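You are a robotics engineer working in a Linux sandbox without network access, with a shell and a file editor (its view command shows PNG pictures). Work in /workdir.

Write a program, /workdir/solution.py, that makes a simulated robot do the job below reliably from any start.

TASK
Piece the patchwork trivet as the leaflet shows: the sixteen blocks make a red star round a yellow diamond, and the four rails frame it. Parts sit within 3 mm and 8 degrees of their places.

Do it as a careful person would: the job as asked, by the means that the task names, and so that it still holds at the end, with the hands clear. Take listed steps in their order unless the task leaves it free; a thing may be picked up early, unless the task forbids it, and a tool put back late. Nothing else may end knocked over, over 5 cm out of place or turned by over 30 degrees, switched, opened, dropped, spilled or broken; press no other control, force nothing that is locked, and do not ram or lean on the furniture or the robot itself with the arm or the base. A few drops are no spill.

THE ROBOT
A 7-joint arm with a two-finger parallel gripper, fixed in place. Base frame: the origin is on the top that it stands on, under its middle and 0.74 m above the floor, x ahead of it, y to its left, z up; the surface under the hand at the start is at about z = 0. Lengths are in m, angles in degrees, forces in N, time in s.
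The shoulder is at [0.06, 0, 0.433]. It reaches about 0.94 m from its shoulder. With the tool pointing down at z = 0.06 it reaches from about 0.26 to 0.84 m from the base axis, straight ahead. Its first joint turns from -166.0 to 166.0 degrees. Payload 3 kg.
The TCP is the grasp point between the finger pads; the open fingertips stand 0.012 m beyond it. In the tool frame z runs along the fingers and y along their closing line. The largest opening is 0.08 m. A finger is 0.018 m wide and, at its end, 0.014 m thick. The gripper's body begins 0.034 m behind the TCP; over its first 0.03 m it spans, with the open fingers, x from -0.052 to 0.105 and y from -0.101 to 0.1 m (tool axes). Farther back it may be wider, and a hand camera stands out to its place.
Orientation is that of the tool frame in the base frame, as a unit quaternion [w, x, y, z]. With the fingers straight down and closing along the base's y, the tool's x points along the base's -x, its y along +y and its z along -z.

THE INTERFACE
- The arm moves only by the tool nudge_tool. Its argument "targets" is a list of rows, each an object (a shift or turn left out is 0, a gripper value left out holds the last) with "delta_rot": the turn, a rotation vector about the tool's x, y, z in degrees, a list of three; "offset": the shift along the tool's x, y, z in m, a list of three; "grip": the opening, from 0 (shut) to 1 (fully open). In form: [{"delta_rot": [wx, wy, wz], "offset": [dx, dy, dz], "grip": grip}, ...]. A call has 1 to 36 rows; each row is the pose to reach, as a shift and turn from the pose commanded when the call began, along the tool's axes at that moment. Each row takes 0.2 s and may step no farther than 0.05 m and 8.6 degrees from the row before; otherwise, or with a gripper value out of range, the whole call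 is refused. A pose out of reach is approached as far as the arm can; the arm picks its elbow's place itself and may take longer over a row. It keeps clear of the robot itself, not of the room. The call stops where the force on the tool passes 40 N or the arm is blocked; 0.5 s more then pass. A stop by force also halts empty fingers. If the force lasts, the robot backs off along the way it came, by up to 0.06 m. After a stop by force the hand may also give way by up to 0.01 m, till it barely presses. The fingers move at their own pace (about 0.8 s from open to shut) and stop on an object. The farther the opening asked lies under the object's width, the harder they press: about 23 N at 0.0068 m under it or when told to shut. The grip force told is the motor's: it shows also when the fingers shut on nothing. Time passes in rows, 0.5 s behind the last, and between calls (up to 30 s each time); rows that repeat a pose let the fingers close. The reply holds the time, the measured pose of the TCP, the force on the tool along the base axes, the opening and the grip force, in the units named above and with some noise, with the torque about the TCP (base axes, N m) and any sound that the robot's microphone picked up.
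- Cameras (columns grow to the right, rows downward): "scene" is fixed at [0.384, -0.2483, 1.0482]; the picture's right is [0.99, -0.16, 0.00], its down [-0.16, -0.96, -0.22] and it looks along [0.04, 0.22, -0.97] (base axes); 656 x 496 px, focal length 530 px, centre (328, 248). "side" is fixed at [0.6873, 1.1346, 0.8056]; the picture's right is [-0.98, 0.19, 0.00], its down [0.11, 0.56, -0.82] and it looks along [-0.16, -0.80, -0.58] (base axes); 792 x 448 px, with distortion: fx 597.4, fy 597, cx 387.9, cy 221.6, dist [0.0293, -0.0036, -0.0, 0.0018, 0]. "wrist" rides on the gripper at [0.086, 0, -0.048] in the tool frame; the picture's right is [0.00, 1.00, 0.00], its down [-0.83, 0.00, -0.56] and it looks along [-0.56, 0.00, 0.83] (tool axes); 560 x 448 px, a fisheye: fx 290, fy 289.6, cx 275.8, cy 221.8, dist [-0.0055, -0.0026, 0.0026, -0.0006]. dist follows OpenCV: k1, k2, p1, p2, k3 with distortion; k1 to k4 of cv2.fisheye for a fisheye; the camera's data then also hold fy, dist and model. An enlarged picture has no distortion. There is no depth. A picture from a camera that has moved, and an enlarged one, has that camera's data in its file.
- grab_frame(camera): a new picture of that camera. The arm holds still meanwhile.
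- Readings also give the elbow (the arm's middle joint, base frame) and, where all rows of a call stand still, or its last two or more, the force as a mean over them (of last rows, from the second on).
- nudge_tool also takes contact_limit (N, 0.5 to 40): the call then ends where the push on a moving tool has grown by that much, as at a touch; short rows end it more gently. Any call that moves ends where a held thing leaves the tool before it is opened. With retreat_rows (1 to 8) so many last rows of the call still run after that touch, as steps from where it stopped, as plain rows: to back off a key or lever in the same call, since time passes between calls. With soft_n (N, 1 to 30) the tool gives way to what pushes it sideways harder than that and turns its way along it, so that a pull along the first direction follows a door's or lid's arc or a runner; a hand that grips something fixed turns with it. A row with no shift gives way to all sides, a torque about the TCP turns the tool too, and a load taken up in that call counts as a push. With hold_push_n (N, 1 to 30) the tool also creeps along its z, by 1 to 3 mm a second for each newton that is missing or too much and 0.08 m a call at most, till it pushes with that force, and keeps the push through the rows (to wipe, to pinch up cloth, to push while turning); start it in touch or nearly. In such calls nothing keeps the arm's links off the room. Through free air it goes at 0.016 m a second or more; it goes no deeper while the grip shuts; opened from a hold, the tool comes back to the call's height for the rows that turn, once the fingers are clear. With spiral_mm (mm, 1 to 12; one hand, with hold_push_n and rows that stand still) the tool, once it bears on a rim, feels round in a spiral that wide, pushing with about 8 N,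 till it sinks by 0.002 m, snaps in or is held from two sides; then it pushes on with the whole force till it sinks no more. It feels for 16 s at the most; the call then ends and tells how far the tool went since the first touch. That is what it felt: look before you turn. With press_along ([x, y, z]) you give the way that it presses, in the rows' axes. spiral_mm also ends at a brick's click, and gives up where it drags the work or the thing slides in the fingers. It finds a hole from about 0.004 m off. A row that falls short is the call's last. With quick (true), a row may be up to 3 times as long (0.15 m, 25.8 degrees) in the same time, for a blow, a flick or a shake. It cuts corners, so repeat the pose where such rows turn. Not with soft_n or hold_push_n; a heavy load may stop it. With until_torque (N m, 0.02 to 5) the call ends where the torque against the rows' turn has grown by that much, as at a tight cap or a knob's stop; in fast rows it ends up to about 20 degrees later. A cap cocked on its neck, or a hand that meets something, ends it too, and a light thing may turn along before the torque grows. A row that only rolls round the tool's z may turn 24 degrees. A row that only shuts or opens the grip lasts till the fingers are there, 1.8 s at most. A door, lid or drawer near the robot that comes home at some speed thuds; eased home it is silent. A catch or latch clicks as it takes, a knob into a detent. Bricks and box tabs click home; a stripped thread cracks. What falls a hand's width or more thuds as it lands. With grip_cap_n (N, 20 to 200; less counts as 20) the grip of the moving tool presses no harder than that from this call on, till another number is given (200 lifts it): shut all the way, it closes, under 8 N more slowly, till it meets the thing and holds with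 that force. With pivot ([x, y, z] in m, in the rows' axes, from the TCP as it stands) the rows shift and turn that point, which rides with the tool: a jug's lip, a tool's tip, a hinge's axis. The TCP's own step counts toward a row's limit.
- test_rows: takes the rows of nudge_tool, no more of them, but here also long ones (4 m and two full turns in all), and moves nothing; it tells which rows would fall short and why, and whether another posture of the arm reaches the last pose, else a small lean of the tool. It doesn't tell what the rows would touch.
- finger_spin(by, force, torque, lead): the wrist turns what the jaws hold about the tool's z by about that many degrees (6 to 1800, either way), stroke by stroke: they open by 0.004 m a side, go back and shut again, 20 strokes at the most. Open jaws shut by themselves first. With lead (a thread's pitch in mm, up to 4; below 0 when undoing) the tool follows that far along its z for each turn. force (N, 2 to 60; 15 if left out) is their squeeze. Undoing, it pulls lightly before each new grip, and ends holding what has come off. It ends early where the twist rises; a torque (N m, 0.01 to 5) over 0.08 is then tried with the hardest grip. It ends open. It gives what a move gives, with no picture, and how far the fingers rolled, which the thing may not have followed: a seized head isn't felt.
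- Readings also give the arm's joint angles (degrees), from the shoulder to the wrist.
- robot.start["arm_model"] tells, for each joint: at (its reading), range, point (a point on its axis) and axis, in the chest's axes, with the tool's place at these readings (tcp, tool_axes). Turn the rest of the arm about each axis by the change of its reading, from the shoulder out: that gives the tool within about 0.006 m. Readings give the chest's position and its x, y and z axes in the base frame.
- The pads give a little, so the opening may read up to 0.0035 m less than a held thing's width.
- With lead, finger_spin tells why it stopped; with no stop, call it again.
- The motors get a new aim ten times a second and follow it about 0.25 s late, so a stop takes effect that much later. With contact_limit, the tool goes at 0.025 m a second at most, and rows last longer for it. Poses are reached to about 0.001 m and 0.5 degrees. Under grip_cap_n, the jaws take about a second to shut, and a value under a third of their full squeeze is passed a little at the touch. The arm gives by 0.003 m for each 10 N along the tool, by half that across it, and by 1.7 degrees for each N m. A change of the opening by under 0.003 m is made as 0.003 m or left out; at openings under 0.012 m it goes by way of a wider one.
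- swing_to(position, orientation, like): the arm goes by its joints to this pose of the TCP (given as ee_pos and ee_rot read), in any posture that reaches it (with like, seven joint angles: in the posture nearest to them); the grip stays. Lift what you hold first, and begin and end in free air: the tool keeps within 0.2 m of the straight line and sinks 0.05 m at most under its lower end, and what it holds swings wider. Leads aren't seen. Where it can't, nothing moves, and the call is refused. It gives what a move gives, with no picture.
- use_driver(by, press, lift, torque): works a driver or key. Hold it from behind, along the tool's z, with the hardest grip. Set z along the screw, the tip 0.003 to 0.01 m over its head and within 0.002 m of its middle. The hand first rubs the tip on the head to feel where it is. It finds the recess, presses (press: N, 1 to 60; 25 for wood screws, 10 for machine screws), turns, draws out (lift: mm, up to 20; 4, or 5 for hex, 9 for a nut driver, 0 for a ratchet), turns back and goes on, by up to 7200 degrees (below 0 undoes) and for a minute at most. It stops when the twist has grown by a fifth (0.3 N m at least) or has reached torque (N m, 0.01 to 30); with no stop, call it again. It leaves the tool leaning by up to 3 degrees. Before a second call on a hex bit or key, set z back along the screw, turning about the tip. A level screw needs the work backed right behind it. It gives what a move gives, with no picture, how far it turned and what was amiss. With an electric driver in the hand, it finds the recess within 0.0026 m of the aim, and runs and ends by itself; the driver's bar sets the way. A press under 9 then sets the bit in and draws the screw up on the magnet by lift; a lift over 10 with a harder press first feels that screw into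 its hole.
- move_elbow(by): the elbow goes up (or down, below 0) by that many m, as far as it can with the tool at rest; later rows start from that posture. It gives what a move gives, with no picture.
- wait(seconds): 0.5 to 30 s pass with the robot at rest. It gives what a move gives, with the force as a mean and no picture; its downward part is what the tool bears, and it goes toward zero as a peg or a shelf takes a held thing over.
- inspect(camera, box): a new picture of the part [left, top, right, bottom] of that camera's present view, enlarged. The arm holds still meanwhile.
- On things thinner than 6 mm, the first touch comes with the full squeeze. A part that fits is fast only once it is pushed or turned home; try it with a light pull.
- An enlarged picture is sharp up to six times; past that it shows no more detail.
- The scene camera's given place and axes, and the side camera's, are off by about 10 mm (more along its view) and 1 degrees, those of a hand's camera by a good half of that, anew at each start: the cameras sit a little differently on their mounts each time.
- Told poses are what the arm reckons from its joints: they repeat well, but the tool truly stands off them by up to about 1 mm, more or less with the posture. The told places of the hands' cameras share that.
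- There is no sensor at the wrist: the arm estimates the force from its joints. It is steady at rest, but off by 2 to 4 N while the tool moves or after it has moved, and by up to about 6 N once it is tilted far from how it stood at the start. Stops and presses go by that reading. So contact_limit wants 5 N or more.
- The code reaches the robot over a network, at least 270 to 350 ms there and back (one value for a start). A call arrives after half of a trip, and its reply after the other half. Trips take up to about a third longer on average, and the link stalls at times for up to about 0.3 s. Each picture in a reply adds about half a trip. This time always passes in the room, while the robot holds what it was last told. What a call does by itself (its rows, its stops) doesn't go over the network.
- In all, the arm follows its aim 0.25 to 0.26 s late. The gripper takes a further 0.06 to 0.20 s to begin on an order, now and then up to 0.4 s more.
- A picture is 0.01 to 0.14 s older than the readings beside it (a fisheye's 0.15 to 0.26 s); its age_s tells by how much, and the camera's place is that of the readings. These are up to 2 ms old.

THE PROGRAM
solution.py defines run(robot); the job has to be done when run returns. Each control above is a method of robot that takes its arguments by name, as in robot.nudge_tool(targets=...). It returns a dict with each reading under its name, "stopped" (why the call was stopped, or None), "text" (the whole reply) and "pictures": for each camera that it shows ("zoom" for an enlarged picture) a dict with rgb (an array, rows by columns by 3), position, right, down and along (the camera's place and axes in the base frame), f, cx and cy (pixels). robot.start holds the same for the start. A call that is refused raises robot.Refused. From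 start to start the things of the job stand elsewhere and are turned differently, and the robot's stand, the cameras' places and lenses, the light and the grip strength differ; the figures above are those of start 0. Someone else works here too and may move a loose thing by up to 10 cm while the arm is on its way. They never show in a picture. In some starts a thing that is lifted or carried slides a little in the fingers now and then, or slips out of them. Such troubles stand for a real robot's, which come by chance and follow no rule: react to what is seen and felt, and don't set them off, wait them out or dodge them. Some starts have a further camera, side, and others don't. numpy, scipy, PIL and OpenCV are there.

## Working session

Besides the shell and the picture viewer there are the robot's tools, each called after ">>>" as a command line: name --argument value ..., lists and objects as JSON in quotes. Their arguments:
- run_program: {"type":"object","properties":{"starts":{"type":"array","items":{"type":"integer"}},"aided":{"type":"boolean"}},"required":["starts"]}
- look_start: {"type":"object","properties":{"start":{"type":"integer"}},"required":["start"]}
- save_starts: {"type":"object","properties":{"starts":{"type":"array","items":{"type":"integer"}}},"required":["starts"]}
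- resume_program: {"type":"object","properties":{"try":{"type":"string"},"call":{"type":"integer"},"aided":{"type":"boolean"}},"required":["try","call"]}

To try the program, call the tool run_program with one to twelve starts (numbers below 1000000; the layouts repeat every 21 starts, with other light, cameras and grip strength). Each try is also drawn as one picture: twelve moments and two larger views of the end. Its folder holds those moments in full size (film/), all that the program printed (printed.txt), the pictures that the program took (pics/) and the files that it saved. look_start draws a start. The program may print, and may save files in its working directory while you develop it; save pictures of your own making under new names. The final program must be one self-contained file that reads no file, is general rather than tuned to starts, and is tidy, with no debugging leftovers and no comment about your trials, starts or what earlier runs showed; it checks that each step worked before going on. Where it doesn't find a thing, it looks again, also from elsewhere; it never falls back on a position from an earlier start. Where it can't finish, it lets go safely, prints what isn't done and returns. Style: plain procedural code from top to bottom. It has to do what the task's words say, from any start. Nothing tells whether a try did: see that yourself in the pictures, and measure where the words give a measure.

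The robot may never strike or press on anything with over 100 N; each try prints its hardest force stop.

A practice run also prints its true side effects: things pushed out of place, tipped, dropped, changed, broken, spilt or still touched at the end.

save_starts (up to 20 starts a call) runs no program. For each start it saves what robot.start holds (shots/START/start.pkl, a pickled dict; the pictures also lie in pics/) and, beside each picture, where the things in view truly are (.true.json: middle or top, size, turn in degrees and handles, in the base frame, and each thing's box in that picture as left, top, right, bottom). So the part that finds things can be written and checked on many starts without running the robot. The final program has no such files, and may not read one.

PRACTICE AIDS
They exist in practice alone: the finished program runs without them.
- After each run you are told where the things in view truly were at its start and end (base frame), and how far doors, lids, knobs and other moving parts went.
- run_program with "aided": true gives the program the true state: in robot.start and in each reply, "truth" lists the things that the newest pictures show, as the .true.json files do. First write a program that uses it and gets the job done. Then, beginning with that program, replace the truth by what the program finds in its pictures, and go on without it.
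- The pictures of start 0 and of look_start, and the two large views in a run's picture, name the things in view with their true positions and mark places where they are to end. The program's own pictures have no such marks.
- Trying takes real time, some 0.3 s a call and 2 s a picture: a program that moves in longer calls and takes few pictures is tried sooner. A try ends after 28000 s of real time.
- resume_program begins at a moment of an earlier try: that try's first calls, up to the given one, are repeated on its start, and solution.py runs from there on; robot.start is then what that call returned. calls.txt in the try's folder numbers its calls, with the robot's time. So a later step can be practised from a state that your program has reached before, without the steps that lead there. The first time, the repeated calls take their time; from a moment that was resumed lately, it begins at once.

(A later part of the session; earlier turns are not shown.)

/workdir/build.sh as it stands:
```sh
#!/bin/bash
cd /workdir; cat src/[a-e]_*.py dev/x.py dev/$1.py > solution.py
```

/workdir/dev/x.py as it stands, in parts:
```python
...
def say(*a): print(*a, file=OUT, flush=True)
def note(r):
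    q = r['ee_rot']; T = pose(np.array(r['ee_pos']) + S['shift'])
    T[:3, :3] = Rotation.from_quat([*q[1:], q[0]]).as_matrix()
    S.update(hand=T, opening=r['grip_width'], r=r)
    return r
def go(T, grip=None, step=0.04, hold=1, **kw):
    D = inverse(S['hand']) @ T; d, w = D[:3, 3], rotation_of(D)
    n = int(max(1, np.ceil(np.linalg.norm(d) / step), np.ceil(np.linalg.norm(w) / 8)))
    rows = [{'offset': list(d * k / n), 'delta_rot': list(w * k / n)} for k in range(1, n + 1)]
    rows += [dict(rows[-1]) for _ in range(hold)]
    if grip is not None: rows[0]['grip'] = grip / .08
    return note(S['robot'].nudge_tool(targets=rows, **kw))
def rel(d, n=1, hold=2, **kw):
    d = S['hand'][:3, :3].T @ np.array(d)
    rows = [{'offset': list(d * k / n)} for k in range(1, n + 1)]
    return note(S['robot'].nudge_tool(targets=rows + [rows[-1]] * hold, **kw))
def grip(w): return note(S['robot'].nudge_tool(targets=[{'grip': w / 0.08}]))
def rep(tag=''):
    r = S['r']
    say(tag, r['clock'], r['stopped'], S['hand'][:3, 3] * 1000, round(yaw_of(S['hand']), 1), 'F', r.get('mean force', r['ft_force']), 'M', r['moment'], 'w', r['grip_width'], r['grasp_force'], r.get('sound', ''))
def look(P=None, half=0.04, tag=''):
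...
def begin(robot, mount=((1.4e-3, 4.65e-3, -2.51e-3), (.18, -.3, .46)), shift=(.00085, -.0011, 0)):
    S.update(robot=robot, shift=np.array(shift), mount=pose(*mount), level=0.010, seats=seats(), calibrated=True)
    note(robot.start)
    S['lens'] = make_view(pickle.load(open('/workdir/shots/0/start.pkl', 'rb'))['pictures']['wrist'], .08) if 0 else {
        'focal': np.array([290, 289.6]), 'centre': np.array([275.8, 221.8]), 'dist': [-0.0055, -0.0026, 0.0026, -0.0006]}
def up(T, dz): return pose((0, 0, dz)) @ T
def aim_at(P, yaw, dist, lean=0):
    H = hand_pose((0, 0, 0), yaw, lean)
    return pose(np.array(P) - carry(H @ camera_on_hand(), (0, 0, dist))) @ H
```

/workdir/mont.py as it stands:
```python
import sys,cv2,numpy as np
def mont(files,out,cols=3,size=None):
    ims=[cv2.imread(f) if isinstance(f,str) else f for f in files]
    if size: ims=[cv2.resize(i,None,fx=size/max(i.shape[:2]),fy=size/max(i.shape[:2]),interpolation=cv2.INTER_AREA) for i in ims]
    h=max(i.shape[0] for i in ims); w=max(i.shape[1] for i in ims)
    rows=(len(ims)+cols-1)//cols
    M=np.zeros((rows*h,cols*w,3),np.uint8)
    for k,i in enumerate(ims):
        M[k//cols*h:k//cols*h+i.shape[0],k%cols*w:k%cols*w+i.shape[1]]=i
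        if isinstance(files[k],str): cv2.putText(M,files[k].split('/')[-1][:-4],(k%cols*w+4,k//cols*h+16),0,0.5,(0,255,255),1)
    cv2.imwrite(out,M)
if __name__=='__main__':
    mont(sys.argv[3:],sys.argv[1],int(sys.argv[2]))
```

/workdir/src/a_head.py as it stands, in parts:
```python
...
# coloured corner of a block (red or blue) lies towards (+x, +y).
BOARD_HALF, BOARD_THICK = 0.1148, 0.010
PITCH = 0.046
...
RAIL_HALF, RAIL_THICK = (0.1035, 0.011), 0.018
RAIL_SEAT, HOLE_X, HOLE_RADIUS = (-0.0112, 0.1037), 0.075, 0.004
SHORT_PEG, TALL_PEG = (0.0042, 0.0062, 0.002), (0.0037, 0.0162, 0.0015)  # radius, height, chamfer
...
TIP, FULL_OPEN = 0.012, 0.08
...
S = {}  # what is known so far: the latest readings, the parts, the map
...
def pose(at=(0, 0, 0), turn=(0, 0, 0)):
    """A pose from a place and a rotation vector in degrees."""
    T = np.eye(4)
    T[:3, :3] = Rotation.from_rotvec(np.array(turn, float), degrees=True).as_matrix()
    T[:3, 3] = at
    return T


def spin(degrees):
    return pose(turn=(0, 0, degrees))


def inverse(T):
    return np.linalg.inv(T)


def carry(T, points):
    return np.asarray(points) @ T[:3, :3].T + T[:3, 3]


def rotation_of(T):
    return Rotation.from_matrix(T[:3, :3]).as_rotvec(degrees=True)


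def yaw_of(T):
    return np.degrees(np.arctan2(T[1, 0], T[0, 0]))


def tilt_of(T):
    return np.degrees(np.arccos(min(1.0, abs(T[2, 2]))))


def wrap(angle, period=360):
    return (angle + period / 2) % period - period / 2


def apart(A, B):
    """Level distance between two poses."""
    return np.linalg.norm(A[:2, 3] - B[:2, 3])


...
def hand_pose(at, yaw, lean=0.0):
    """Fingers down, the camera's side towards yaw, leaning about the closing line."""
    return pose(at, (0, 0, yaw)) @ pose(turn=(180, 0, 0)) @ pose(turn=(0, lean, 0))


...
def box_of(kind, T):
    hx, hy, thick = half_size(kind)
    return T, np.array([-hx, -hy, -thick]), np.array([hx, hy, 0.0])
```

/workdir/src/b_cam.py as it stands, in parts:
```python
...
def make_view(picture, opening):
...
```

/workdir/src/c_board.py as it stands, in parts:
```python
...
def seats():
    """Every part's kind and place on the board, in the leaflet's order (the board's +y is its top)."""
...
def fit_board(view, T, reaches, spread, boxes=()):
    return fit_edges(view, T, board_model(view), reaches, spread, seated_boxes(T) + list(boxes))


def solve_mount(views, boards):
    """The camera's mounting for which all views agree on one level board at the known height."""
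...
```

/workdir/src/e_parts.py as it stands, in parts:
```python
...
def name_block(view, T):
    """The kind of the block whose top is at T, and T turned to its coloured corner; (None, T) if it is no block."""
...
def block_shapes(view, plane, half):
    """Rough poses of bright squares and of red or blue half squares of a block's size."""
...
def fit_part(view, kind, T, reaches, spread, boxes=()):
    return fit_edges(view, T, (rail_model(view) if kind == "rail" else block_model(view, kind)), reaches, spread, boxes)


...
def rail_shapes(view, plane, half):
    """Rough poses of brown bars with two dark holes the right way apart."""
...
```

View /workdir/tmp/a.png

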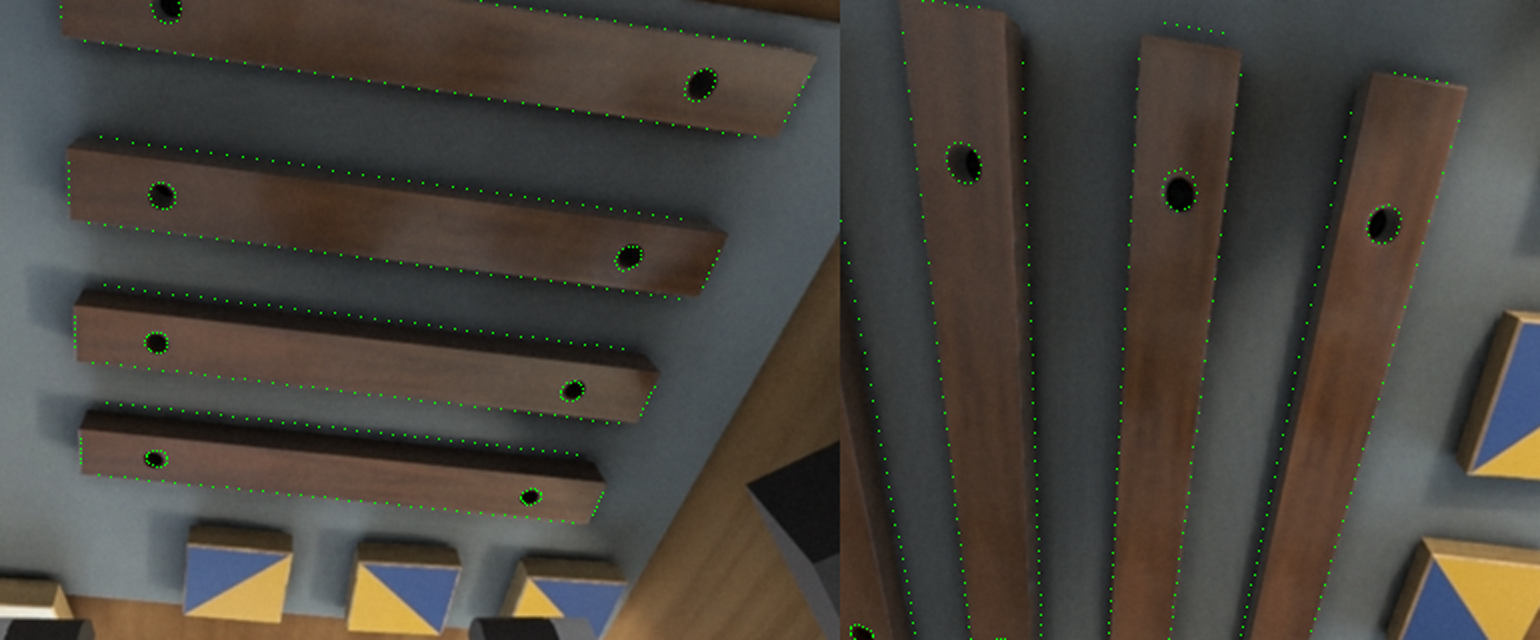

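```bash
cd /workdir; cat > dev/t10.py <<'E'
import pickle,time,sys,json,glob
sys.path.insert(0,'/workdir')
src=''.join(open(f'/workdir/src/{n}.py').read() for n in ['a_head','b_cam','c_board','d_map','e_parts']); exec(src)
np.set_printoptions(precision=2,suppress=True,linewidth=200)
L=pickle.load(open('runs/009_start0/log.pkl','rb'))
S.update(mount=pose((1.4e-3, 4.65e-3, -2.51e-3), (.18, -.3, .46)),level=0.010,seats=seats(),calibrated=True)
V=[make_view(l['pic'],l['r']['grip_width']) for l in L[-3:]]
C=[(v,T) for v in V for T in rail_shapes(v,pose((.26,-.2,.022)),.2)]
def trial():
    R=[fit_part(v,'rail',T,(0.003,0.002,0.0015),(0.01,0.01,0.01,.5,.5,10)) for v,T in C]
    return np.mean([r[1] for r in R]),np.mean([r[0][2,3] for r in R])*1000,np.std([r[0][2,3] for r in R])*1000,R
RAIL_THICK=.014
for hx in (.102,.1025,.103,.1035,.104):
  for hy in (.0105,.011,.0115):
    RAIL_HALF=(hx,hy); print(hx,hy,np.array(trial()[:3]))
RAIL_HALF=(.103,.011)
for RAIL_THICK in (.012,.013,.014,.015,.016): print(RAIL_THICK,np.array(trial()[:3]))
RAIL_THICK=.014
for HOLE_RADIUS in (.0033,.0036,.004,.0043): print(HOLE_RADIUS,np.array(trial()[:3]))
HOLE_RADIUS=.0037
for T,s,d in trial()[3]: print(T[:3,3]*1000,round(yaw_of(T),2),round(s,2))
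E
python dev/t10.py
```

```text
0.102 0.0105 [ 0.72 24.38  1.33]
0.102 0.011 [ 0.8  22.8   3.02]
0.102 0.0115 [ 0.69 21.    2.34]
0.1025 0.0105 [ 0.73 24.01  0.91]
0.1025 0.011 [ 0.8  22.28  2.85]
0.1025 0.0115 [ 0.71 21.14  1.7 ]
0.103 0.0105 [ 0.71 23.13  1.21]
0.103 0.011 [ 0.8  21.7   2.57]
0.103 0.0115 [ 0.73 21.47  1.45]
0.1035 0.0105 [ 0.7  22.33  1.27]
0.1035 0.011 [ 0.8  21.41  1.85]
0.1035 0.0115 [ 0.75 21.05  1.18]
0.104 0.0105 [ 0.69 21.53  1.35]
0.104 0.011 [ 0.79 20.83  1.55]
0.104 0.0115 [ 0.75 20.33  1.06]
0.012 [ 0.76 23.23  1.34]
0.013 [ 0.79 22.71  1.07]
0.014 [ 0.8  21.7   2.57]
0.015 [ 0.77 22.11  0.97]
0.016 [ 0.73 22.13  1.07]
0.0033 [ 0.9  22.54  0.81]
0.0036 [ 0.87 22.16  1.76]
0.004 [ 0.8  21.7   2.57]
0.0043 [ 0.75 21.68  2.77]
[ 154.67 -283.29   22.54] -45.35 0.94
[ 191.14 -247.03   22.16] -45.78 0.62
[ 228.05 -211.32   21.39] -45.08 0.95
[ 267.79 -171.31   14.75] -45.28 0.77
[ 153.45 -283.82   21.42] -45.28 0.97
[ 190.11 -247.58   22.26] -45.54 0.77
[ 226.2  -211.71   23.06] -45.47 0.87
[ 262.29 -175.6    22.19] -45.53 0.62
[ 153.98 -283.38   23.24] -45.62 0.99
[ 190.7  -247.04   24.2 ] -45.31 0.96
[ 226.53 -211.84   22.98] -45.49 0.9
[ 262.97 -175.49   23.44] -45.7 0.85
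```

```bash
cd /workdir; sed -i 's/^RAIL_HALF, RAIL_THICK = .*/RAIL_HALF, RAIL_THICK = (0.103, 0.011), 0.014/; s/0.075, 0.004$/0.075, 0.0035/' src/a_head.py
cat > dev/e6.py <<'E'
def fetch(P, yaw, depth=0.004, kind=None):
  for attempt in range(2):
    go(hand_pose((*P[:2], P[2] + (.14 if kind else .07)), yaw), grip=.04 if kind else .06)
    v = look(P, .14 if kind else .05, 'block')
    if kind: k, T = kind, min(rail_shapes(v, pose(P), .15), key=lambda T: apart(T, pose(P)))
    else: sh = block_shapes(v, pose(P), .04); k, T = name_block(v, sh[0])
    T, share, doubt = fit_part(v, k, T, (0.004, 0.002, 0.001), (0.01, 0.01, 0.004, 1, 1, 10))
    say(k, T[:3, 3] * 1000, yaw_of(T), tilt_of(T), share)
    G = hand_pose(T[:3, 3] + (0, 0, TIP - depth), yaw + wrap(yaw_of(T) - yaw, 90))
    go(up(G, .02)); go(G, step=.01); rep('at grasp')
    grip(0); rep('gripped')
    X = inverse(S['hand']) @ T
    go(up(S['hand'], .05)); rep('lifted')
    if S['opening'] < .01: return None, None
    v = look(None if kind else (S['hand'] @ X)[:3, 3], .035, 'held')
    if kind: look(carry(S['hand'], (.075, 0, .008)), .02, 'hole')
    T, share, doubt = fit_part(v, k, v['hand'] @ X, (0.003, 0.002, 0.001), (0.003, 0.003, 0.003, 5, 5, 5))
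    X = inverse(v['hand']) @ T
    say('in hand', X[:3, 3] * 1000, yaw_of(X), tilt_of(X), share, doubt * [1e3, 1e3, 1e3, 1, 1, 1])
    return k, X
def check(k, i, B, dz, tag):
    goal = B @ S['seats'][i]['at']
    v = look(goal[:3, 3], .12 if k == 'rail' else .05, tag)
    T, share, doubt = fit_part(v, k if k == 'rail' else 'cream', up(goal, dz), (0.003, 0.002, 0.001), (0.003, 0.003, 0.004, 5, 5, 5))
    D = inverse(goal) @ T
    say(tag, 'seat error', D[:3, 3] * 1000, wrap(yaw_of(D), 90), tilt_of(D), share)
def put(k, X, i, B, off=(0, 0), lowest=0.0045):
    if k is None: return
    def target(B):
        goal = B @ pose((*off, 0)) @ S['seats'][i]['at']
        opts = [goal @ spin(a) @ inverse(X) for a in ((0, 180) if k == 'rail' else (0, 90, 180, 270))]
        return goal, min(opts, key=lambda H: abs(wrap(yaw_of(H) - 180)))
    goal, H = target(B)
    go(up(H, .06)); go(up(H, .028)); rep('over')
    v = look(B[:3, 3], .1, 'board')
    B2, share, doubt = fit_board(v, B, (0.003, 0.0015), (.003, .003, .0003, .1, .1, 2), [box_of(k, v['hand'] @ X)])
    say('board', B2[:3, 3] * 1000, yaw_of(B2), share, doubt[:3] * 1000)
    goal, H = target(B2)
    z0 = .019 if k == 'rail' else .016
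    go(up(H, z0)); rep('over, want %s %.1f' % (up(H, z0)[:3, 3] * 1000, yaw_of(H)))
    zs = [.017, .016, .015, .014, .013, .01, .007, .0045] if k == 'rail' else [.014, .013, .012, .008, .0065, .0055, .0045]
    for z, zp in zip(zs, [z0] + zs):
        rel((0, 0, z - zp)); rep('z %.4f' % z)
        if abs(S['r']['mean force'][2]) > 15: break
    grip(S['opening'] + .008); rep('open')
    rel((0, 0, .03))
    check(k, i, B2, .002, 'left')
    grip(0)
    go(hand_pose(goal[:3, 3] + (0, 0, .020), yaw_of(S['hand'])))
    go(hand_pose(goal[:3, 3] + (0, 0, .006), yaw_of(S['hand'])), contact_limit=12, step=.002, hold=0); rep('pressed')
    note(S['robot'].wait(seconds=.5)); rep('rest')
    rel((0, 0, .03)); grip(.06); check(k, i, B2, 0, 'pressed')
    S['seats'][i]['filled'] = True
def run(robot):
    begin(robot)
    B = pose((.4204, .0423, .010), (0, 0, 52.38))
    go(hand_pose(B[:3, 3] + (0, 0, .03), 142.4), grip=0, hold=4)
    go(hand_pose(B[:3, 3] + (0, 0, .005), 142.4), contact_limit=6, step=.003, hold=0); rep('touch')
    note(robot.wait(seconds=.5)); rep('rest')
    S['level'] = S['hand'][2, 3] - TIP; B[2, 3] = S['level']
    rel((0, 0, .04)); grip(.08)
    V, Bs = [], []
    for yaw in (180, 100, 180, 270, 350):
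        go(aim_at(B[:3, 3], yaw, .24))
        v = look(B[:3, 3], .13, 'cal'); V.append(v)
        Bs.append(fit_board(v, B, (.004, .002, .0015), (.01, .01, .01, 2, 2, 3))[0])
    S['mount'], B, rms = solve_mount(V, Bs)
    say('mount', S['mount'][:3, 3] * 1000, rotation_of(S['mount']), B[:3, 3] * 1000, yaw_of(B), rms)
    go(aim_at(B[:3, 3], 250, .24))
    for P, yaw, i in (((.566, .181, .022), 180, 0), ((.628, .242, .022), 226, 1), ((.681, .189, .022), 222, 4), ((.612, -.018, .014), 161, 5)):
        k, X = fetch(P, yaw); put(k, X, i, B)
    k, X = fetch((.2628, -.1755, .022), 134.5, kind='rail'); put(k, X, 16, B)
    # drag the board by pressing on it
    rel((0, 0, .03)); grip(0)
    P = carry(B, (.046, -.046, 0))
    go(hand_pose(P + (0, 0, .03), 142.4))
    go(hand_pose(P + (0, 0, .005), 142.4), contact_limit=8, step=.003, hold=0); rep('touch')
    for n in range(4):
        rel((0, -.004, 0), n=2); rep('drag')
    rel((0, 0, .04)); grip(.08)
    go(aim_at(B[:3, 3], 180, .24)); look(B[:3, 3], .15, 'end')
E
./build.sh e6
```

```text
(no output)
```

>>> run_program --starts '[0]'

```text
start 0: the program crashed; ended at 36 s after 18 calls; force stops 0; side effects: none; picture: runs/010_start0/film.png
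truly, at the start (base frame, m): trivet backboard middle [0.421, 0.043, 0.013], turned 52.0 degrees; cream quilt block middle [0.741, 0.249, 0.015], turned 134.0 degrees; red and cream quilt block middle [0.431, 0.301, 0.007], turned -129.0 degrees; red and cream quilt block middle [0.688, 0.302, 0.015], turned 135.0 degrees; cream quilt block middle [0.567, 0.182, 0.015], turned -132.0 degrees; red and cream quilt block middle [0.734, 0.136, 0.015], turned -44.0 degrees; blue and yellow quilt block middle [0.283, -0.102, 0.015], turned -42.0 degrees; blue and yellow quilt block middle [0.794, 0.196, 0.015], turned 133.0 degrees; red and cream quilt block middle [0.628, 0.242, 0.015], turned 46.0 degrees; red and cream quilt block middle [0.681, 0.189, 0.015], turned 42.0 degrees; blue and yellow quilt block middle [0.336, -0.155, 0.015], turned 45.0 degrees; blue and yellow quilt block middle [0.23, -0.049, 0.015], turned -43.0 degrees; red and cream quilt block middle [0.684, 0.048, 0.015], turned -76.0 degrees; cream quilt block middle [0.437, -0.196, 0.013], turned -41.0 degrees; red and cream quilt block middle [0.612, -0.018, 0.007], turned -19.0 degrees; red and cream quilt block middle [0.487, 0.389, 0.007], turned 9.0 degrees
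truly, at the end (base frame, m): trivet backboard middle [0.421, 0.043, 0.013], turned 52.0 degrees; cream quilt block middle [0.741, 0.249, 0.015], turned 134.0 degrees; red and cream quilt block middle [0.431, 0.301, 0.007], turned -129.0 degrees; red and cream quilt block middle [0.688, 0.302, 0.015], turned 135.0 degrees; cream quilt block middle [0.517, 0.205, 0.015], turned -139.0 degrees; red and cream quilt block middle [0.734, 0.136, 0.015], turned -44.0 degrees; blue and yellow quilt block middle [0.283, -0.102, 0.015], turned -42.0 degrees; blue and yellow quilt block middle [0.794, 0.196, 0.015], turned 133.0 degrees; red and cream quilt block middle [0.628, 0.242, 0.015], turned 46.0 degrees; red and cream quilt block middle [0.681, 0.189, 0.015], turned 42.0 degrees; blue and yellow quilt block middle [0.336, -0.155, 0.015], turned 45.0 degrees; blue and yellow quilt block middle [0.23, -0.049, 0.015], turned -43.0 degrees; red and cream quilt block middle [0.684, 0.048, 0.015], turned -76.0 degrees; cream quilt block middle [0.437, -0.196, 0.013], turned -41.0 degrees; red and cream quilt block middle [0.612, -0.018, 0.007], turned -19.0 degrees; red and cream quilt block middle [0.487, 0.389, 0.007], turned 9.0 degrees
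Traceback (most recent call last):
  File "solution.py", line 678, in run
    k, X = fetch(P, yaw); put(k, X, i, B)
           ~~~~~^^^^^^^^
  File "solution.py", line 613, in fetch
    else: sh = block_shapes(v, pose(P), .04); k, T = name_block(v, sh[0])
                                                                   ~~^^^
IndexError: list index out of range
```

```bash
cd /workdir; python - <<'E'
s=open('dev/e6.py').read()
s=s.replace("    else: sh = block_shapes(v, pose(P), .04); k, T = name_block(v, sh[0])\n","    else:\n        sh = block_shapes(v, pose(P), .04)\n        if not sh: return None, None\n        k, T = name_block(v, sh[0])\n        if not k: return None, None\n")
s=s.replace("""    for P, yaw, i in (((.566, .181, .022), 180, 0), ((.628, .242, .022), 226, 1), ((.681, .189, .022), 222, 4), ((.612, -.018, .014), 161, 5)):
        k, X = fetch(P, yaw); put(k, X, i, B)
    k, X = fetch((.2628, -.1755, .022), 134.5, kind='rail'); put(k, X, 16, B)
""","""    todo = [0, 1, 4, 5]
    for P, yaw in (((.43, .3, .014), 141), ((.566, .181, .022), 180), ((.628, .242, .022), 226), ((.681, .189, .022), 222), ((.612, -.018, .014), 161), ((.487, .389, .014), 190), ((.734, .136, .022), 226)):
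        k, X = fetch(P, yaw)
        if k: put(k, X, todo.pop(0), B)
        if not todo: break
    k, X = fetch((.2628, -.1755, .022), 134.5, kind='rail'); put(k, X, 16, B)
""")
open('dev/e6.py','w').write(s)
E
./build.sh e6
```

```text
(no output)
```

>>> run_program --starts '[0]'

```text
start 0: the program ran to its end; ended at 261 s after 170 calls; force stops 0; side effects: none; picture: runs/011_start0/film.png
truly, at the start (base frame, m): trivet backboard middle [0.421, 0.043, 0.013], turned 52.0 degrees; cream quilt block middle [0.741, 0.249, 0.015], turned 134.0 degrees; red and cream quilt block middle [0.431, 0.301, 0.007], turned -129.0 degrees; red and cream quilt block middle [0.688, 0.302, 0.015], turned 135.0 degrees; cream quilt block middle [0.567, 0.182, 0.015], turned -132.0 degrees; red and cream quilt block middle [0.734, 0.136, 0.015], turned -44.0 degrees; blue and yellow quilt block middle [0.283, -0.102, 0.015], turned -42.0 degrees; blue and yellow quilt block middle [0.794, 0.196, 0.015], turned 133.0 degrees; red and cream quilt block middle [0.628, 0.242, 0.015], turned 46.0 degrees; red and cream quilt block middle [0.681, 0.189, 0.015], turned 42.0 degrees; blue and yellow quilt block middle [0.336, -0.155, 0.015], turned 45.0 degrees; blue and yellow quilt block middle [0.23, -0.049, 0.015], turned -43.0 degrees; red and cream quilt block middle [0.684, 0.048, 0.015], turned -76.0 degrees; cream quilt block middle [0.437, -0.196, 0.013], turned -41.0 degrees; red and cream quilt block middle [0.612, -0.018, 0.007], turned -19.0 degrees; red and cream quilt block middle [0.487, 0.389, 0.007], turned 9.0 degrees
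truly, at the end (base frame, m): trivet backboard middle [0.421, 0.043, 0.013], turned 52.0 degrees; cream quilt block middle [0.741, 0.249, 0.015], turned 134.0 degrees; red and cream quilt block middle [0.324, 0.031, 0.018], turned -128.0 degrees; red and cream quilt block middle [0.688, 0.302, 0.015], turned 135.0 degrees; cream quilt block middle [0.352, 0.067, 0.018], turned -129.0 degrees; red and cream quilt block middle [0.734, 0.136, 0.015], turned -44.0 degrees; blue and yellow quilt block middle [0.283, -0.102, 0.015], turned -42.0 degrees; blue and yellow quilt block middle [0.794, 0.196, 0.015], turned 133.0 degrees; red and cream quilt block middle [0.36, 0.002, 0.018], turned -37.0 degrees; red and cream quilt block middle [0.388, 0.039, 0.018], turned -38.0 degrees; blue and yellow quilt block middle [0.336, -0.155, 0.015], turned 45.0 degrees; blue and yellow quilt block middle [0.23, -0.049, 0.015], turned -43.0 degrees; red and cream quilt block middle [0.684, 0.048, 0.015], turned -76.0 degrees; cream quilt block middle [0.437, -0.196, 0.013], turned -41.0 degrees; red and cream quilt block middle [0.612, -0.018, 0.007], turned -19.0 degrees; red and cream quilt block middle [0.487, 0.389, 0.007], turned 9.0 degrees
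```

```bash
cd /workdir; cut -c1-150 runs/011_start0/out.txt | sed 's/ M \[[^]]*\]//'
```

```text
touch 6.0 stopped in row 8: the force on the tool changed by as much as was asked; the commanded pose now lies on the row's line, as far along as the 
rest 7.4 None [420.35  42.1   23.2 ] 142.5 F [-0.56, -0.91, 2.06] w 0.0 16.5 
mount [ 0.45  3.92 -2.09] [-0.02 -0.   -0.04] [420.38  42.64  11.2 ] 52.50192174862526 0.00020322872469212856
red [430.13 299.19  13.84] 51.00862895178477 0.3259566628748558 1.0
at grasp 39.4 None [430.65 298.9   22.4 ] 140.8 F [0.6, -0.6, 0.9] w 0.0598 0.1 
gripped 41.2 None [430.65 298.9   22.4 ] 141.4 F [-0.07, -0.51, 0.93] w 0.0439 22.9 
lifted 42.7 None [430.25 300.1   72.5 ] 141.4 F [-0.1, -0.7, 0.5] w 0.0439 22.7 
in hand [ 0.88 -0.1   8.48] 90.07752546781825 0.7438703755506882 1.0 [0.04 0.17 0.13 0.1  0.26 0.24]
over 47.1 None [325.35  29.2   61.8 ] 142.8 F [0.2, -1.9, 0.7] w 0.0439 23.2 
board [420.19  42.98  11.27] 52.47627503427854 0.8242424242424242 [0.08 0.1  0.08]
over, want [324.25  29.86  49.54] 142.6 48.9 None [324.15  30.1   49.3 ] 142.3 F [-0.2, -1.0, 0.8] w 0.0439 22.9 
z 0.0140 50.4 None [324.15  30.4   47.7 ] 142.3 F [0.54, -0.6, 0.08] w 0.0439 22.7 
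z 0.0130 51.9 None [324.35  30.3   46.5 ] 142.3 F [0.46, -0.64, 0.14] w 0.0439 23.0 
z 0.0120 53.3 None [324.15  30.2   45.6 ] 142.3 F [0.62, 0.2, 1.15] w 0.0439 22.9 
z 0.0080 54.8 None [324.05  30.4   41.4 ] 142.3 F [-0.52, -1.31, 1.33] w 0.0439 22.8 
z 0.0065 56.2 None [324.35  30.3   40.4 ] 142.3 F [-0.41, -0.92, 1.59] w 0.0439 22.5 
z 0.0055 57.7 None [324.25  30.5   39.3 ] 142.3 F [-0.46, -0.69, 0.89] w 0.0439 23.0 
z 0.0045 59.1 None [324.45  30.1   38.3 ] 142.3 F [-0.73, -1.52, 1.93] w 0.0439 22.9 
open 60.4 None [324.55  30.1   38.3 ] 142.3 F [-0.42, -1.08, 1.23] w 0.052 0.1 
left seat error [-0.2   0.19 -0.25] -0.4433003701891849 0.018266802168737023 1.0
pressed 67.7 stopped in row 8: the force on the tool changed by as much as was asked; the commanded pose now lies on the row's line, as far along as t
rest 69.0 None [323.95  30.4   37.  ] 142.3 F [-0.06, -1.27, 1.45] w 0.0 17.7 
pressed seat error [-0.45 -0.17 -0.16] -0.4724833573839433 0.01228772004468723 1.0
cream [566.7  181.04  22.27] 48.201852393054615 0.18161989309131585 1.0
at grasp 79.6 None [566.95 181.    30.1 ] 138.5 F [0.5, -0.8, 1.1] w 0.0598 0.1 
gripped 81.6 None [566.95 181.1   30.3 ] 138.5 F [0.44, -0.78, 1.12] w 0.0439 23.0 
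lifted 83.0 None [566.85 180.6   80.4 ] 138.5 F [0.0, -0.8, 0.5] w 0.0439 23.0 
in hand [ 0.57 -0.21  8.48] 89.92145979974306 0.14511936081420918 1.0 [3.   2.3  1.78 1.23 0.4  0.51]
over 87.3 None [352.75  65.5   61.3 ] 142.1 F [1.0, -1.0, 1.1] w 0.0439 22.5 
board [420.39  42.77  11.16] 52.517431719538315 0.8782608695652174 [0.06 0.09 0.07]
over, want [352.21  66.41  49.55] 142.4 89.1 None [352.35  66.    49.8 ] 142.6 F [-0.4, -1.0, 1.1] w 0.0439 23.1 
z 0.0140 90.6 None [352.45  67.    47.6 ] 142.6 F [-0.66, -1.37, 1.36] w 0.0439 22.8 
z 0.0130 92.0 None [352.25  66.8   46.7 ] 142.6 F [-0.3, -1.26, 0.79] w 0.0439 23.3 
z 0.0120 93.5 None [352.55  67.1   45.5 ] 142.6 F [-0.5, -1.62, 0.62] w 0.0439 22.7 
z 0.0080 94.9 None [352.35  66.2   42.  ] 142.6 F [-0.32, -1.4, 0.68] w 0.0439 23.1 
z 0.0065 96.4 None [352.15  66.1   40.4 ] 142.6 F [-0.64, -1.45, -0.15] w 0.0439 23.0 
z 0.0055 97.8 None [352.35  66.    39.5 ] 142.6 F [-0.81, -1.97, 0.16] w 0.0439 22.9 
z 0.0045 99.3 None [352.25  66.3   38.4 ] 142.6 F [0.08, -2.05, 1.14] w 0.0439 22.8 
open 101.1 None [352.25  66.3   38.4 ] 142.7 F [0.09, -2.08, 1.37] w 0.052 0.1 
left seat error [-0.57 -1.    1.07] -2.6004736152132324 0.7774851522130019 0.9821428571428571
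pressed 108.1 stopped in row 6: the force on the tool changed by as much as was asked; the commanded pose now lies on the row's line, as far along as 
rest 109.5 None [352.05  65.8   37.2 ] 142.6 F [0.57, -0.86, 2.05] w 0.0 17.9 
pressed seat error [-0.1  -1.39  1.14] -2.6754495893458454 0.80247921878654 1.0
red [627.14 241.21  21.4 ] -134.0683196476897 0.2633588087426196 1.0
at grasp 119.9 None [627.45 241.7   29.2 ] -134.0 F [0.2, -0.2, 0.9] w 0.0598 0.1 
gripped 121.7 None [627.45 241.6   29.3 ] -134.0 F [0.21, -0.2, 1.1] w 0.0439 23.1 
lifted 123.1 None [627.75 241.5   79.6 ] -134.0 F [-0.6, -0.4, 0.4] w 0.0439 22.9 
in hand [ 1.06 -0.21  7.78] -0.03682973980559195 0.09949715022835555 1.0 [0.71 0.06 0.55 0.39 0.38 0.48]
over 128.2 None [362.15   1.4   60.4 ] 142.2 F [-0.2, -1.2, 0.6] w 0.0439 22.4 
board [420.29  43.31  10.85] 52.494486446254584 0.7876106194690266 [0.06 0.06 0.07]
over, want [360.97   2.11  48.61] 142.5 130.1 None [360.15   2.1   49.  ] 142.7 F [-1.2, -1.0, 0.8] w 0.0439 22.5 
z 0.0140 131.5 None [360.15   1.9   47.5 ] 142.7 F [-0.18, -1.02, 0.64] w 0.0439 22.8 
z 0.0130 133.0 None [360.45   2.1   46.3 ] 142.7 F [-0.24, -0.82, 0.36] w 0.0439 22.8 
z 0.0120 134.4 None [360.35   1.9   45.1 ] 142.7 F [0.35, 0.03, 0.57] w 0.0439 23.3 
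z 0.0080 135.9 None [360.35   1.9   41.1 ] 142.7 F [1.33, -0.89, 0.99] w 0.0439 22.6 
z 0.0065 137.3 None [360.45   2.1   39.2 ] 142.7 F [1.24, -0.9, 0.27] w 0.0439 22.5 
z 0.0055 138.8 None [360.55   1.9   38.4 ] 142.7 F [0.83, -0.44, 0.31] w 0.0439 22.6 
z 0.0045 140.2 None [360.65   2.1   37.3 ] 142.7 F [0.4, -1.66, 0.15] w 0.0439 23.0 
open 142.0 None [360.65   2.1   37.3 ] 142.7 F [0.4, -1.77, 0.27] w 0.052 0.1 
left seat error [-0.77  1.26  1.42] 0.4186911185338147 0.7915554026893968 1.0
pressed 149.0 stopped in row 7: the force on the tool changed by as much as was asked; the commanded pose now lies on the row's line, as far along as 
rest 150.4 None [360.55   3.    37.2 ] 142.7 F [-0.23, -0.32, 1.8] w 0.0 18.0 
pressed seat error [-0.64  1.51  1.38] 0.37618481244061286 0.8367469278125612 1.0
red [680.16 187.81  21.6 ] -137.5766302335489 0.3306207851110519 1.0
at grasp 160.6 None [680.15 187.3   29.7 ] -137.5 F [-0.2, -0.7, 0.5] w 0.0598 0.0 
gripped 162.5 None [680.15 187.3   29.8 ] -137.5 F [-0.2, -0.65, 0.46] w 0.0439 23.0 
lifted 164.0 None [680.15 187.3   80.5 ] -137.5 F [-0.4, -0.3, 0.6] w 0.0439 22.6 
in hand [-0.24 -0.2   8.53] 0.0498326371482185 0.3621968304506933 1.0 [0.72 0.06 0.56 0.39 0.38 0.49]
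over 168.9 None [388.65  38.8   62.  ] 142.6 F [0.3, -0.9, 0.9] w 0.0439 23.0 
board [420.18  42.92  10.75] 52.52898151380744 0.8012820512820513 [0.09 0.07 0.07]
over, want [387.9   38.9   49.29] 142.6 170.7 None [388.15  39.3   48.8 ] 142.4 F [0.2, -0.9, 1.1] w 0.0439 22.9 
z 0.0140 172.2 None [388.45  39.1   46.6 ] 142.4 F [-0.36, -1.22, 0.88] w 0.0439 22.9 
z 0.0130 173.6 None [388.05  39.    45.7 ] 142.4 F [-0.32, -1.33, 0.88] w 0.0439 23.3 
z 0.0120 175.1 None [388.25  39.2   44.7 ] 142.4 F [-0.71, -1.05, 1.27] w 0.0439 22.9 
z 0.0080 176.5 None [387.85  39.2   40.4 ] 142.4 F [-0.23, -0.8, 0.82] w 0.0439 23.1 
z 0.0065 178.0 None [388.25  39.1   39.5 ] 142.4 F [-0.08, -0.37, 0.63] w 0.0439 23.0 
z 0.0055 179.5 None [387.95  39.    38.4 ] 142.4 F [0.04, -0.49, 1.29] w 0.0439 23.0 
z 0.0045 180.9 None [387.95  39.2   37.4 ] 142.4 F [-0.3, -0.58, 1.27] w 0.0439 22.9 
open 182.2 None [387.85  39.2   37.3 ] 142.4 F [-0.35, -0.58, 1.37] w 0.052 0.0 
left seat error [ 1.3  -0.62  1.54] 0.05359108165490767 0.6965084228502872 0.9642857142857143
pressed 189.3 stopped in row 8: the force on the tool changed by as much as was asked; the commanded pose now lies on the row's line, as far along as 
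rest 190.7 None [388.35  38.3   37.1 ] 142.6 F [-0.21, -0.81, 0.3] w 0.0 18.1 
pressed seat error [ 1.23 -0.55  1.3 ] 0.03384712708326276 0.5972823694200423 1.0
rail [ 262.38 -176.23   24.37] -44.8486669804922 1.6864099264054317 0.9032258064516129
at grasp 202.4 None [ 262.15 -176.4    32.9 ] 135.2 F [-0.5, -0.9, 0.4] w 0.0398 0.0 
gripped 203.9 None [ 262.15 -176.5    32.9 ] 135.2 F [-0.58, -0.8, 0.74] w 0.0211 23.2 
lifted 205.4 None [ 261.95 -176.2    82.7 ] 135.2 F [0.7, -1.4, -0.2] w 0.0211 23.5 
in hand [-0.29 -0.36 12.7 ] 179.94206850164085 0.7540630865339822 0.78 [0.11 0.15 0.39 4.05 0.34 0.07]
over 211.5 None [330.85  96.7   65.8 ] -127.6 F [-0.3, -1.9, 0.5] w 0.0211 23.3 
board [420.47  41.82  11.29] 52.63180464303464 0.776536312849162 [0.1  0.17 0.13]
over, want [330.66  95.89  57.08] -127.4 213.4 None [330.25  95.7   57.4 ] -127.1 F [-0.6, -0.2, 0.5] w 0.0211 23.4 
z 0.0170 214.8 None [330.45  95.8   54.9 ] -127.1 F [0.31, -1.05, 0.7] w 0.0211 23.2 
z 0.0160 216.3 None [330.35  95.6   53.8 ] -127.1 F [0.18, -0.65, 0.13] w 0.0211 23.0 
z 0.0150 217.8 None [330.45  95.6   53.1 ] -127.1 F [0.46, -0.91, 0.23] w 0.0211 22.6 
z 0.0140 219.2 None [330.45  95.7   51.9 ] -127.1 F [0.06, -2.0, 0.9] w 0.0211 22.2 
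z 0.0130 220.7 None [330.45  95.8   50.9 ] -127.1 F [-0.49, -1.33, 1.3] w 0.0211 23.4 
z 0.0100 222.2 None [330.55  95.6   47.9 ] -127.1 F [-0.28, -0.82, 1.59] w 0.0211 22.8 
z 0.0070 223.6 None [330.95  95.5   45.8 ] -127.2 F [-0.02, -1.73, 2.88] w 0.0211 23.1 
z 0.0045 225.1 None [331.15  95.5   42.1 ] -127.2 F [-0.09, -1.12, 0.83] w 0.0211 22.9 
open 226.3 None [331.25  95.6   42.1 ] -127.1 F [-0.43, -0.75, 1.21] w 0.0289 0.0 
left seat error [ 1.29 -0.68  2.42] 0.1142949363981316 1.988312471484684 0.7419354838709677
pressed 233.6 stopped in row 8: the force on the tool changed by as much as was asked; the commanded pose now lies on the row's line, as far along as 
rest 235.0 None [330.75  95.3   37.2 ] -127.2 F [-0.65, -1.09, 1.36] w 0.0 18.2 
pressed seat error [ 1.38 -0.5   2.4 ] 0.13099267401232595 1.8636668414504098 0.7096774193548387
touch 248.0 stopped in row 9: the force on the tool changed by as much as was asked; the commanded pose now lies on the row's line, as far along as th
drag 249.6 None [484.35  46.8   23.2 ] 142.3 F [-0.66, -0.02, 0.32] w 0.0 16.2 
drag 251.3 None [483.75  43.4   23.  ] 142.3 F [0.99, -0.42, 0.11] w 0.0 16.0 
drag 252.9 None [484.45  38.8   23.  ] 142.3 F [0.48, -0.6, 0.29] w 0.0 15.9 
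drag 254.6 None [484.75  35.3   23.  ] 142.3 F [0.19, -1.48, 0.5] w 0.0 16.3 
```

```bash
cd /workdir; sed -i 's/^BOARD_HALF, BOARD_THICK = 0.1148, 0.010/BOARD_HALF, BOARD_THICK = 0.1148, 0.011/' src/a_head.py; python - <<'E'
import json,numpy as np,glob
for st in range(21):
    T={}
    for f in glob.glob(f'shots/{st}/pics/*.true.json'):
        for t in json.load(open(f))['things']: T[tuple(t['centre'])]=t
    out=[]
    for t in T.values():
        x,y,z=t['centre']; r=np.hypot(x-.06,y); az=np.degrees(np.arctan2(y,x-.06))
        if 'board' in t['name']: b=f"({x},{y}) r{r:.2f} yaw{t['yaw']%90:.0f}"
        elif r<.215 or r>.76: out.append(f"{t['name'][0]}({x},{y}) r{r:.3f} rel{(t['yaw']-az+45)%90-45:.0f}"+(f" t{t['tilt']}" if t['tilt']>2 else ''))
    print(st,len(T),b,'|',' '.join(out))
E
python mont.py tmp/a.png 3 shots/{7,2,5,14,20,4}/pics/000_scene.png
```

```text
0 16 (0.421,0.043) r0.36 yaw52 | b(0.23,-0.049) r0.177 rel-27
1 16 (0.425,-0.02) r0.37 yaw45 | b(0.818,0.157) r0.774 rel25 t15 b(0.22,-0.06) r0.171 rel-19
2 16 (0.396,-0.026) r0.34 yaw43 | b(0.225,-0.128) r0.209 rel-16 b(0.181,-0.077) r0.143 rel-10
3 16 (0.426,-0.026) r0.37 yaw44 | b(0.207,-0.083) r0.169 rel4
4 16 (0.536,0.048) r0.48 yaw48 | c(0.811,0.32) r0.816 rel21 r(0.752,0.39) r0.794 rel14 b(0.872,0.225) r0.843 rel34 r(0.705,0.426) r0.773 rel10
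5 16 (0.263,0.216) r0.30 yaw7 | b(0.264,0.01) r0.204 rel3 b(0.199,0.005) r0.139 rel-2
6 16 (0.443,-0.016) r0.38 yaw42 | b(0.224,-0.057) r0.174 rel-22
7 16 (0.416,-0.055) r0.36 yaw47 | b(0.226,-0.121) r0.205 rel-3 b(0.174,-0.041) r0.121 rel-28
8 16 (0.501,0.016) r0.44 yaw54 | c(0.776,0.284) r0.770 rel22 b(0.854,0.247) r0.832 rel18 b(0.252,-0.028) r0.194 rel-35
9 16 (0.457,-0.024) r0.40 yaw44 | b(0.823,0.184) r0.785 rel21 b(0.23,-0.049) r0.177 rel-27
10 16 (0.442,-0.008) r0.38 yaw35 | b(0.834,0.174) r0.793 rel18 t15 b(0.21,-0.058) r0.161 rel-19
11 16 (0.483,0.061) r0.43 yaw43 | c(0.822,0.278) r0.811 rel25 r(0.745,0.353) r0.771 rel-8 b(0.867,0.222) r0.837 rel35 b(0.268,-0.014) r0.208 rel-38
12 16 (0.456,0.006) r0.40 yaw38 | b(0.828,0.193) r0.792 rel3 b(0.23,-0.029) r0.172 rel38
13 16 (0.496,0.012) r0.44 yaw52 | b(0.829,0.225) r0.801 rel28 b(0.242,-0.011) r0.182 rel-38
14 16 (0.403,-0.021) r0.34 yaw45 | b(0.229,-0.129) r0.213 rel-5 b(0.197,-0.067) r0.153 rel-3
15 16 (0.438,0.014) r0.38 yaw45 | b(0.234,-0.033) r0.177 rel-35
16 16 (0.454,0.035) r0.40 yaw47 | c(0.776,0.285) r0.771 rel22 b(0.812,0.226) r0.785 rel5 b(0.266,-0.014) r0.206 rel-38
17 16 (0.475,0.027) r0.42 yaw49 | b(0.813,0.23) r0.787 rel-37 b(0.257,-0.003) r0.197 rel-41
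18 16 (0.438,0.014) r0.38 yaw45 | b(0.825,0.171) r0.784 rel-17 t16 b(0.213,-0.054) r0.162 rel-22
19 16 (0.394,-0.056) r0.34 yaw41 | b(0.189,-0.11) r0.170 rel5
20 16 (0.312,0.314) r0.40 yaw6 | b(0.445,0.703) r0.802 rel12 b(0.17,0.125) r0.167 rel43
```

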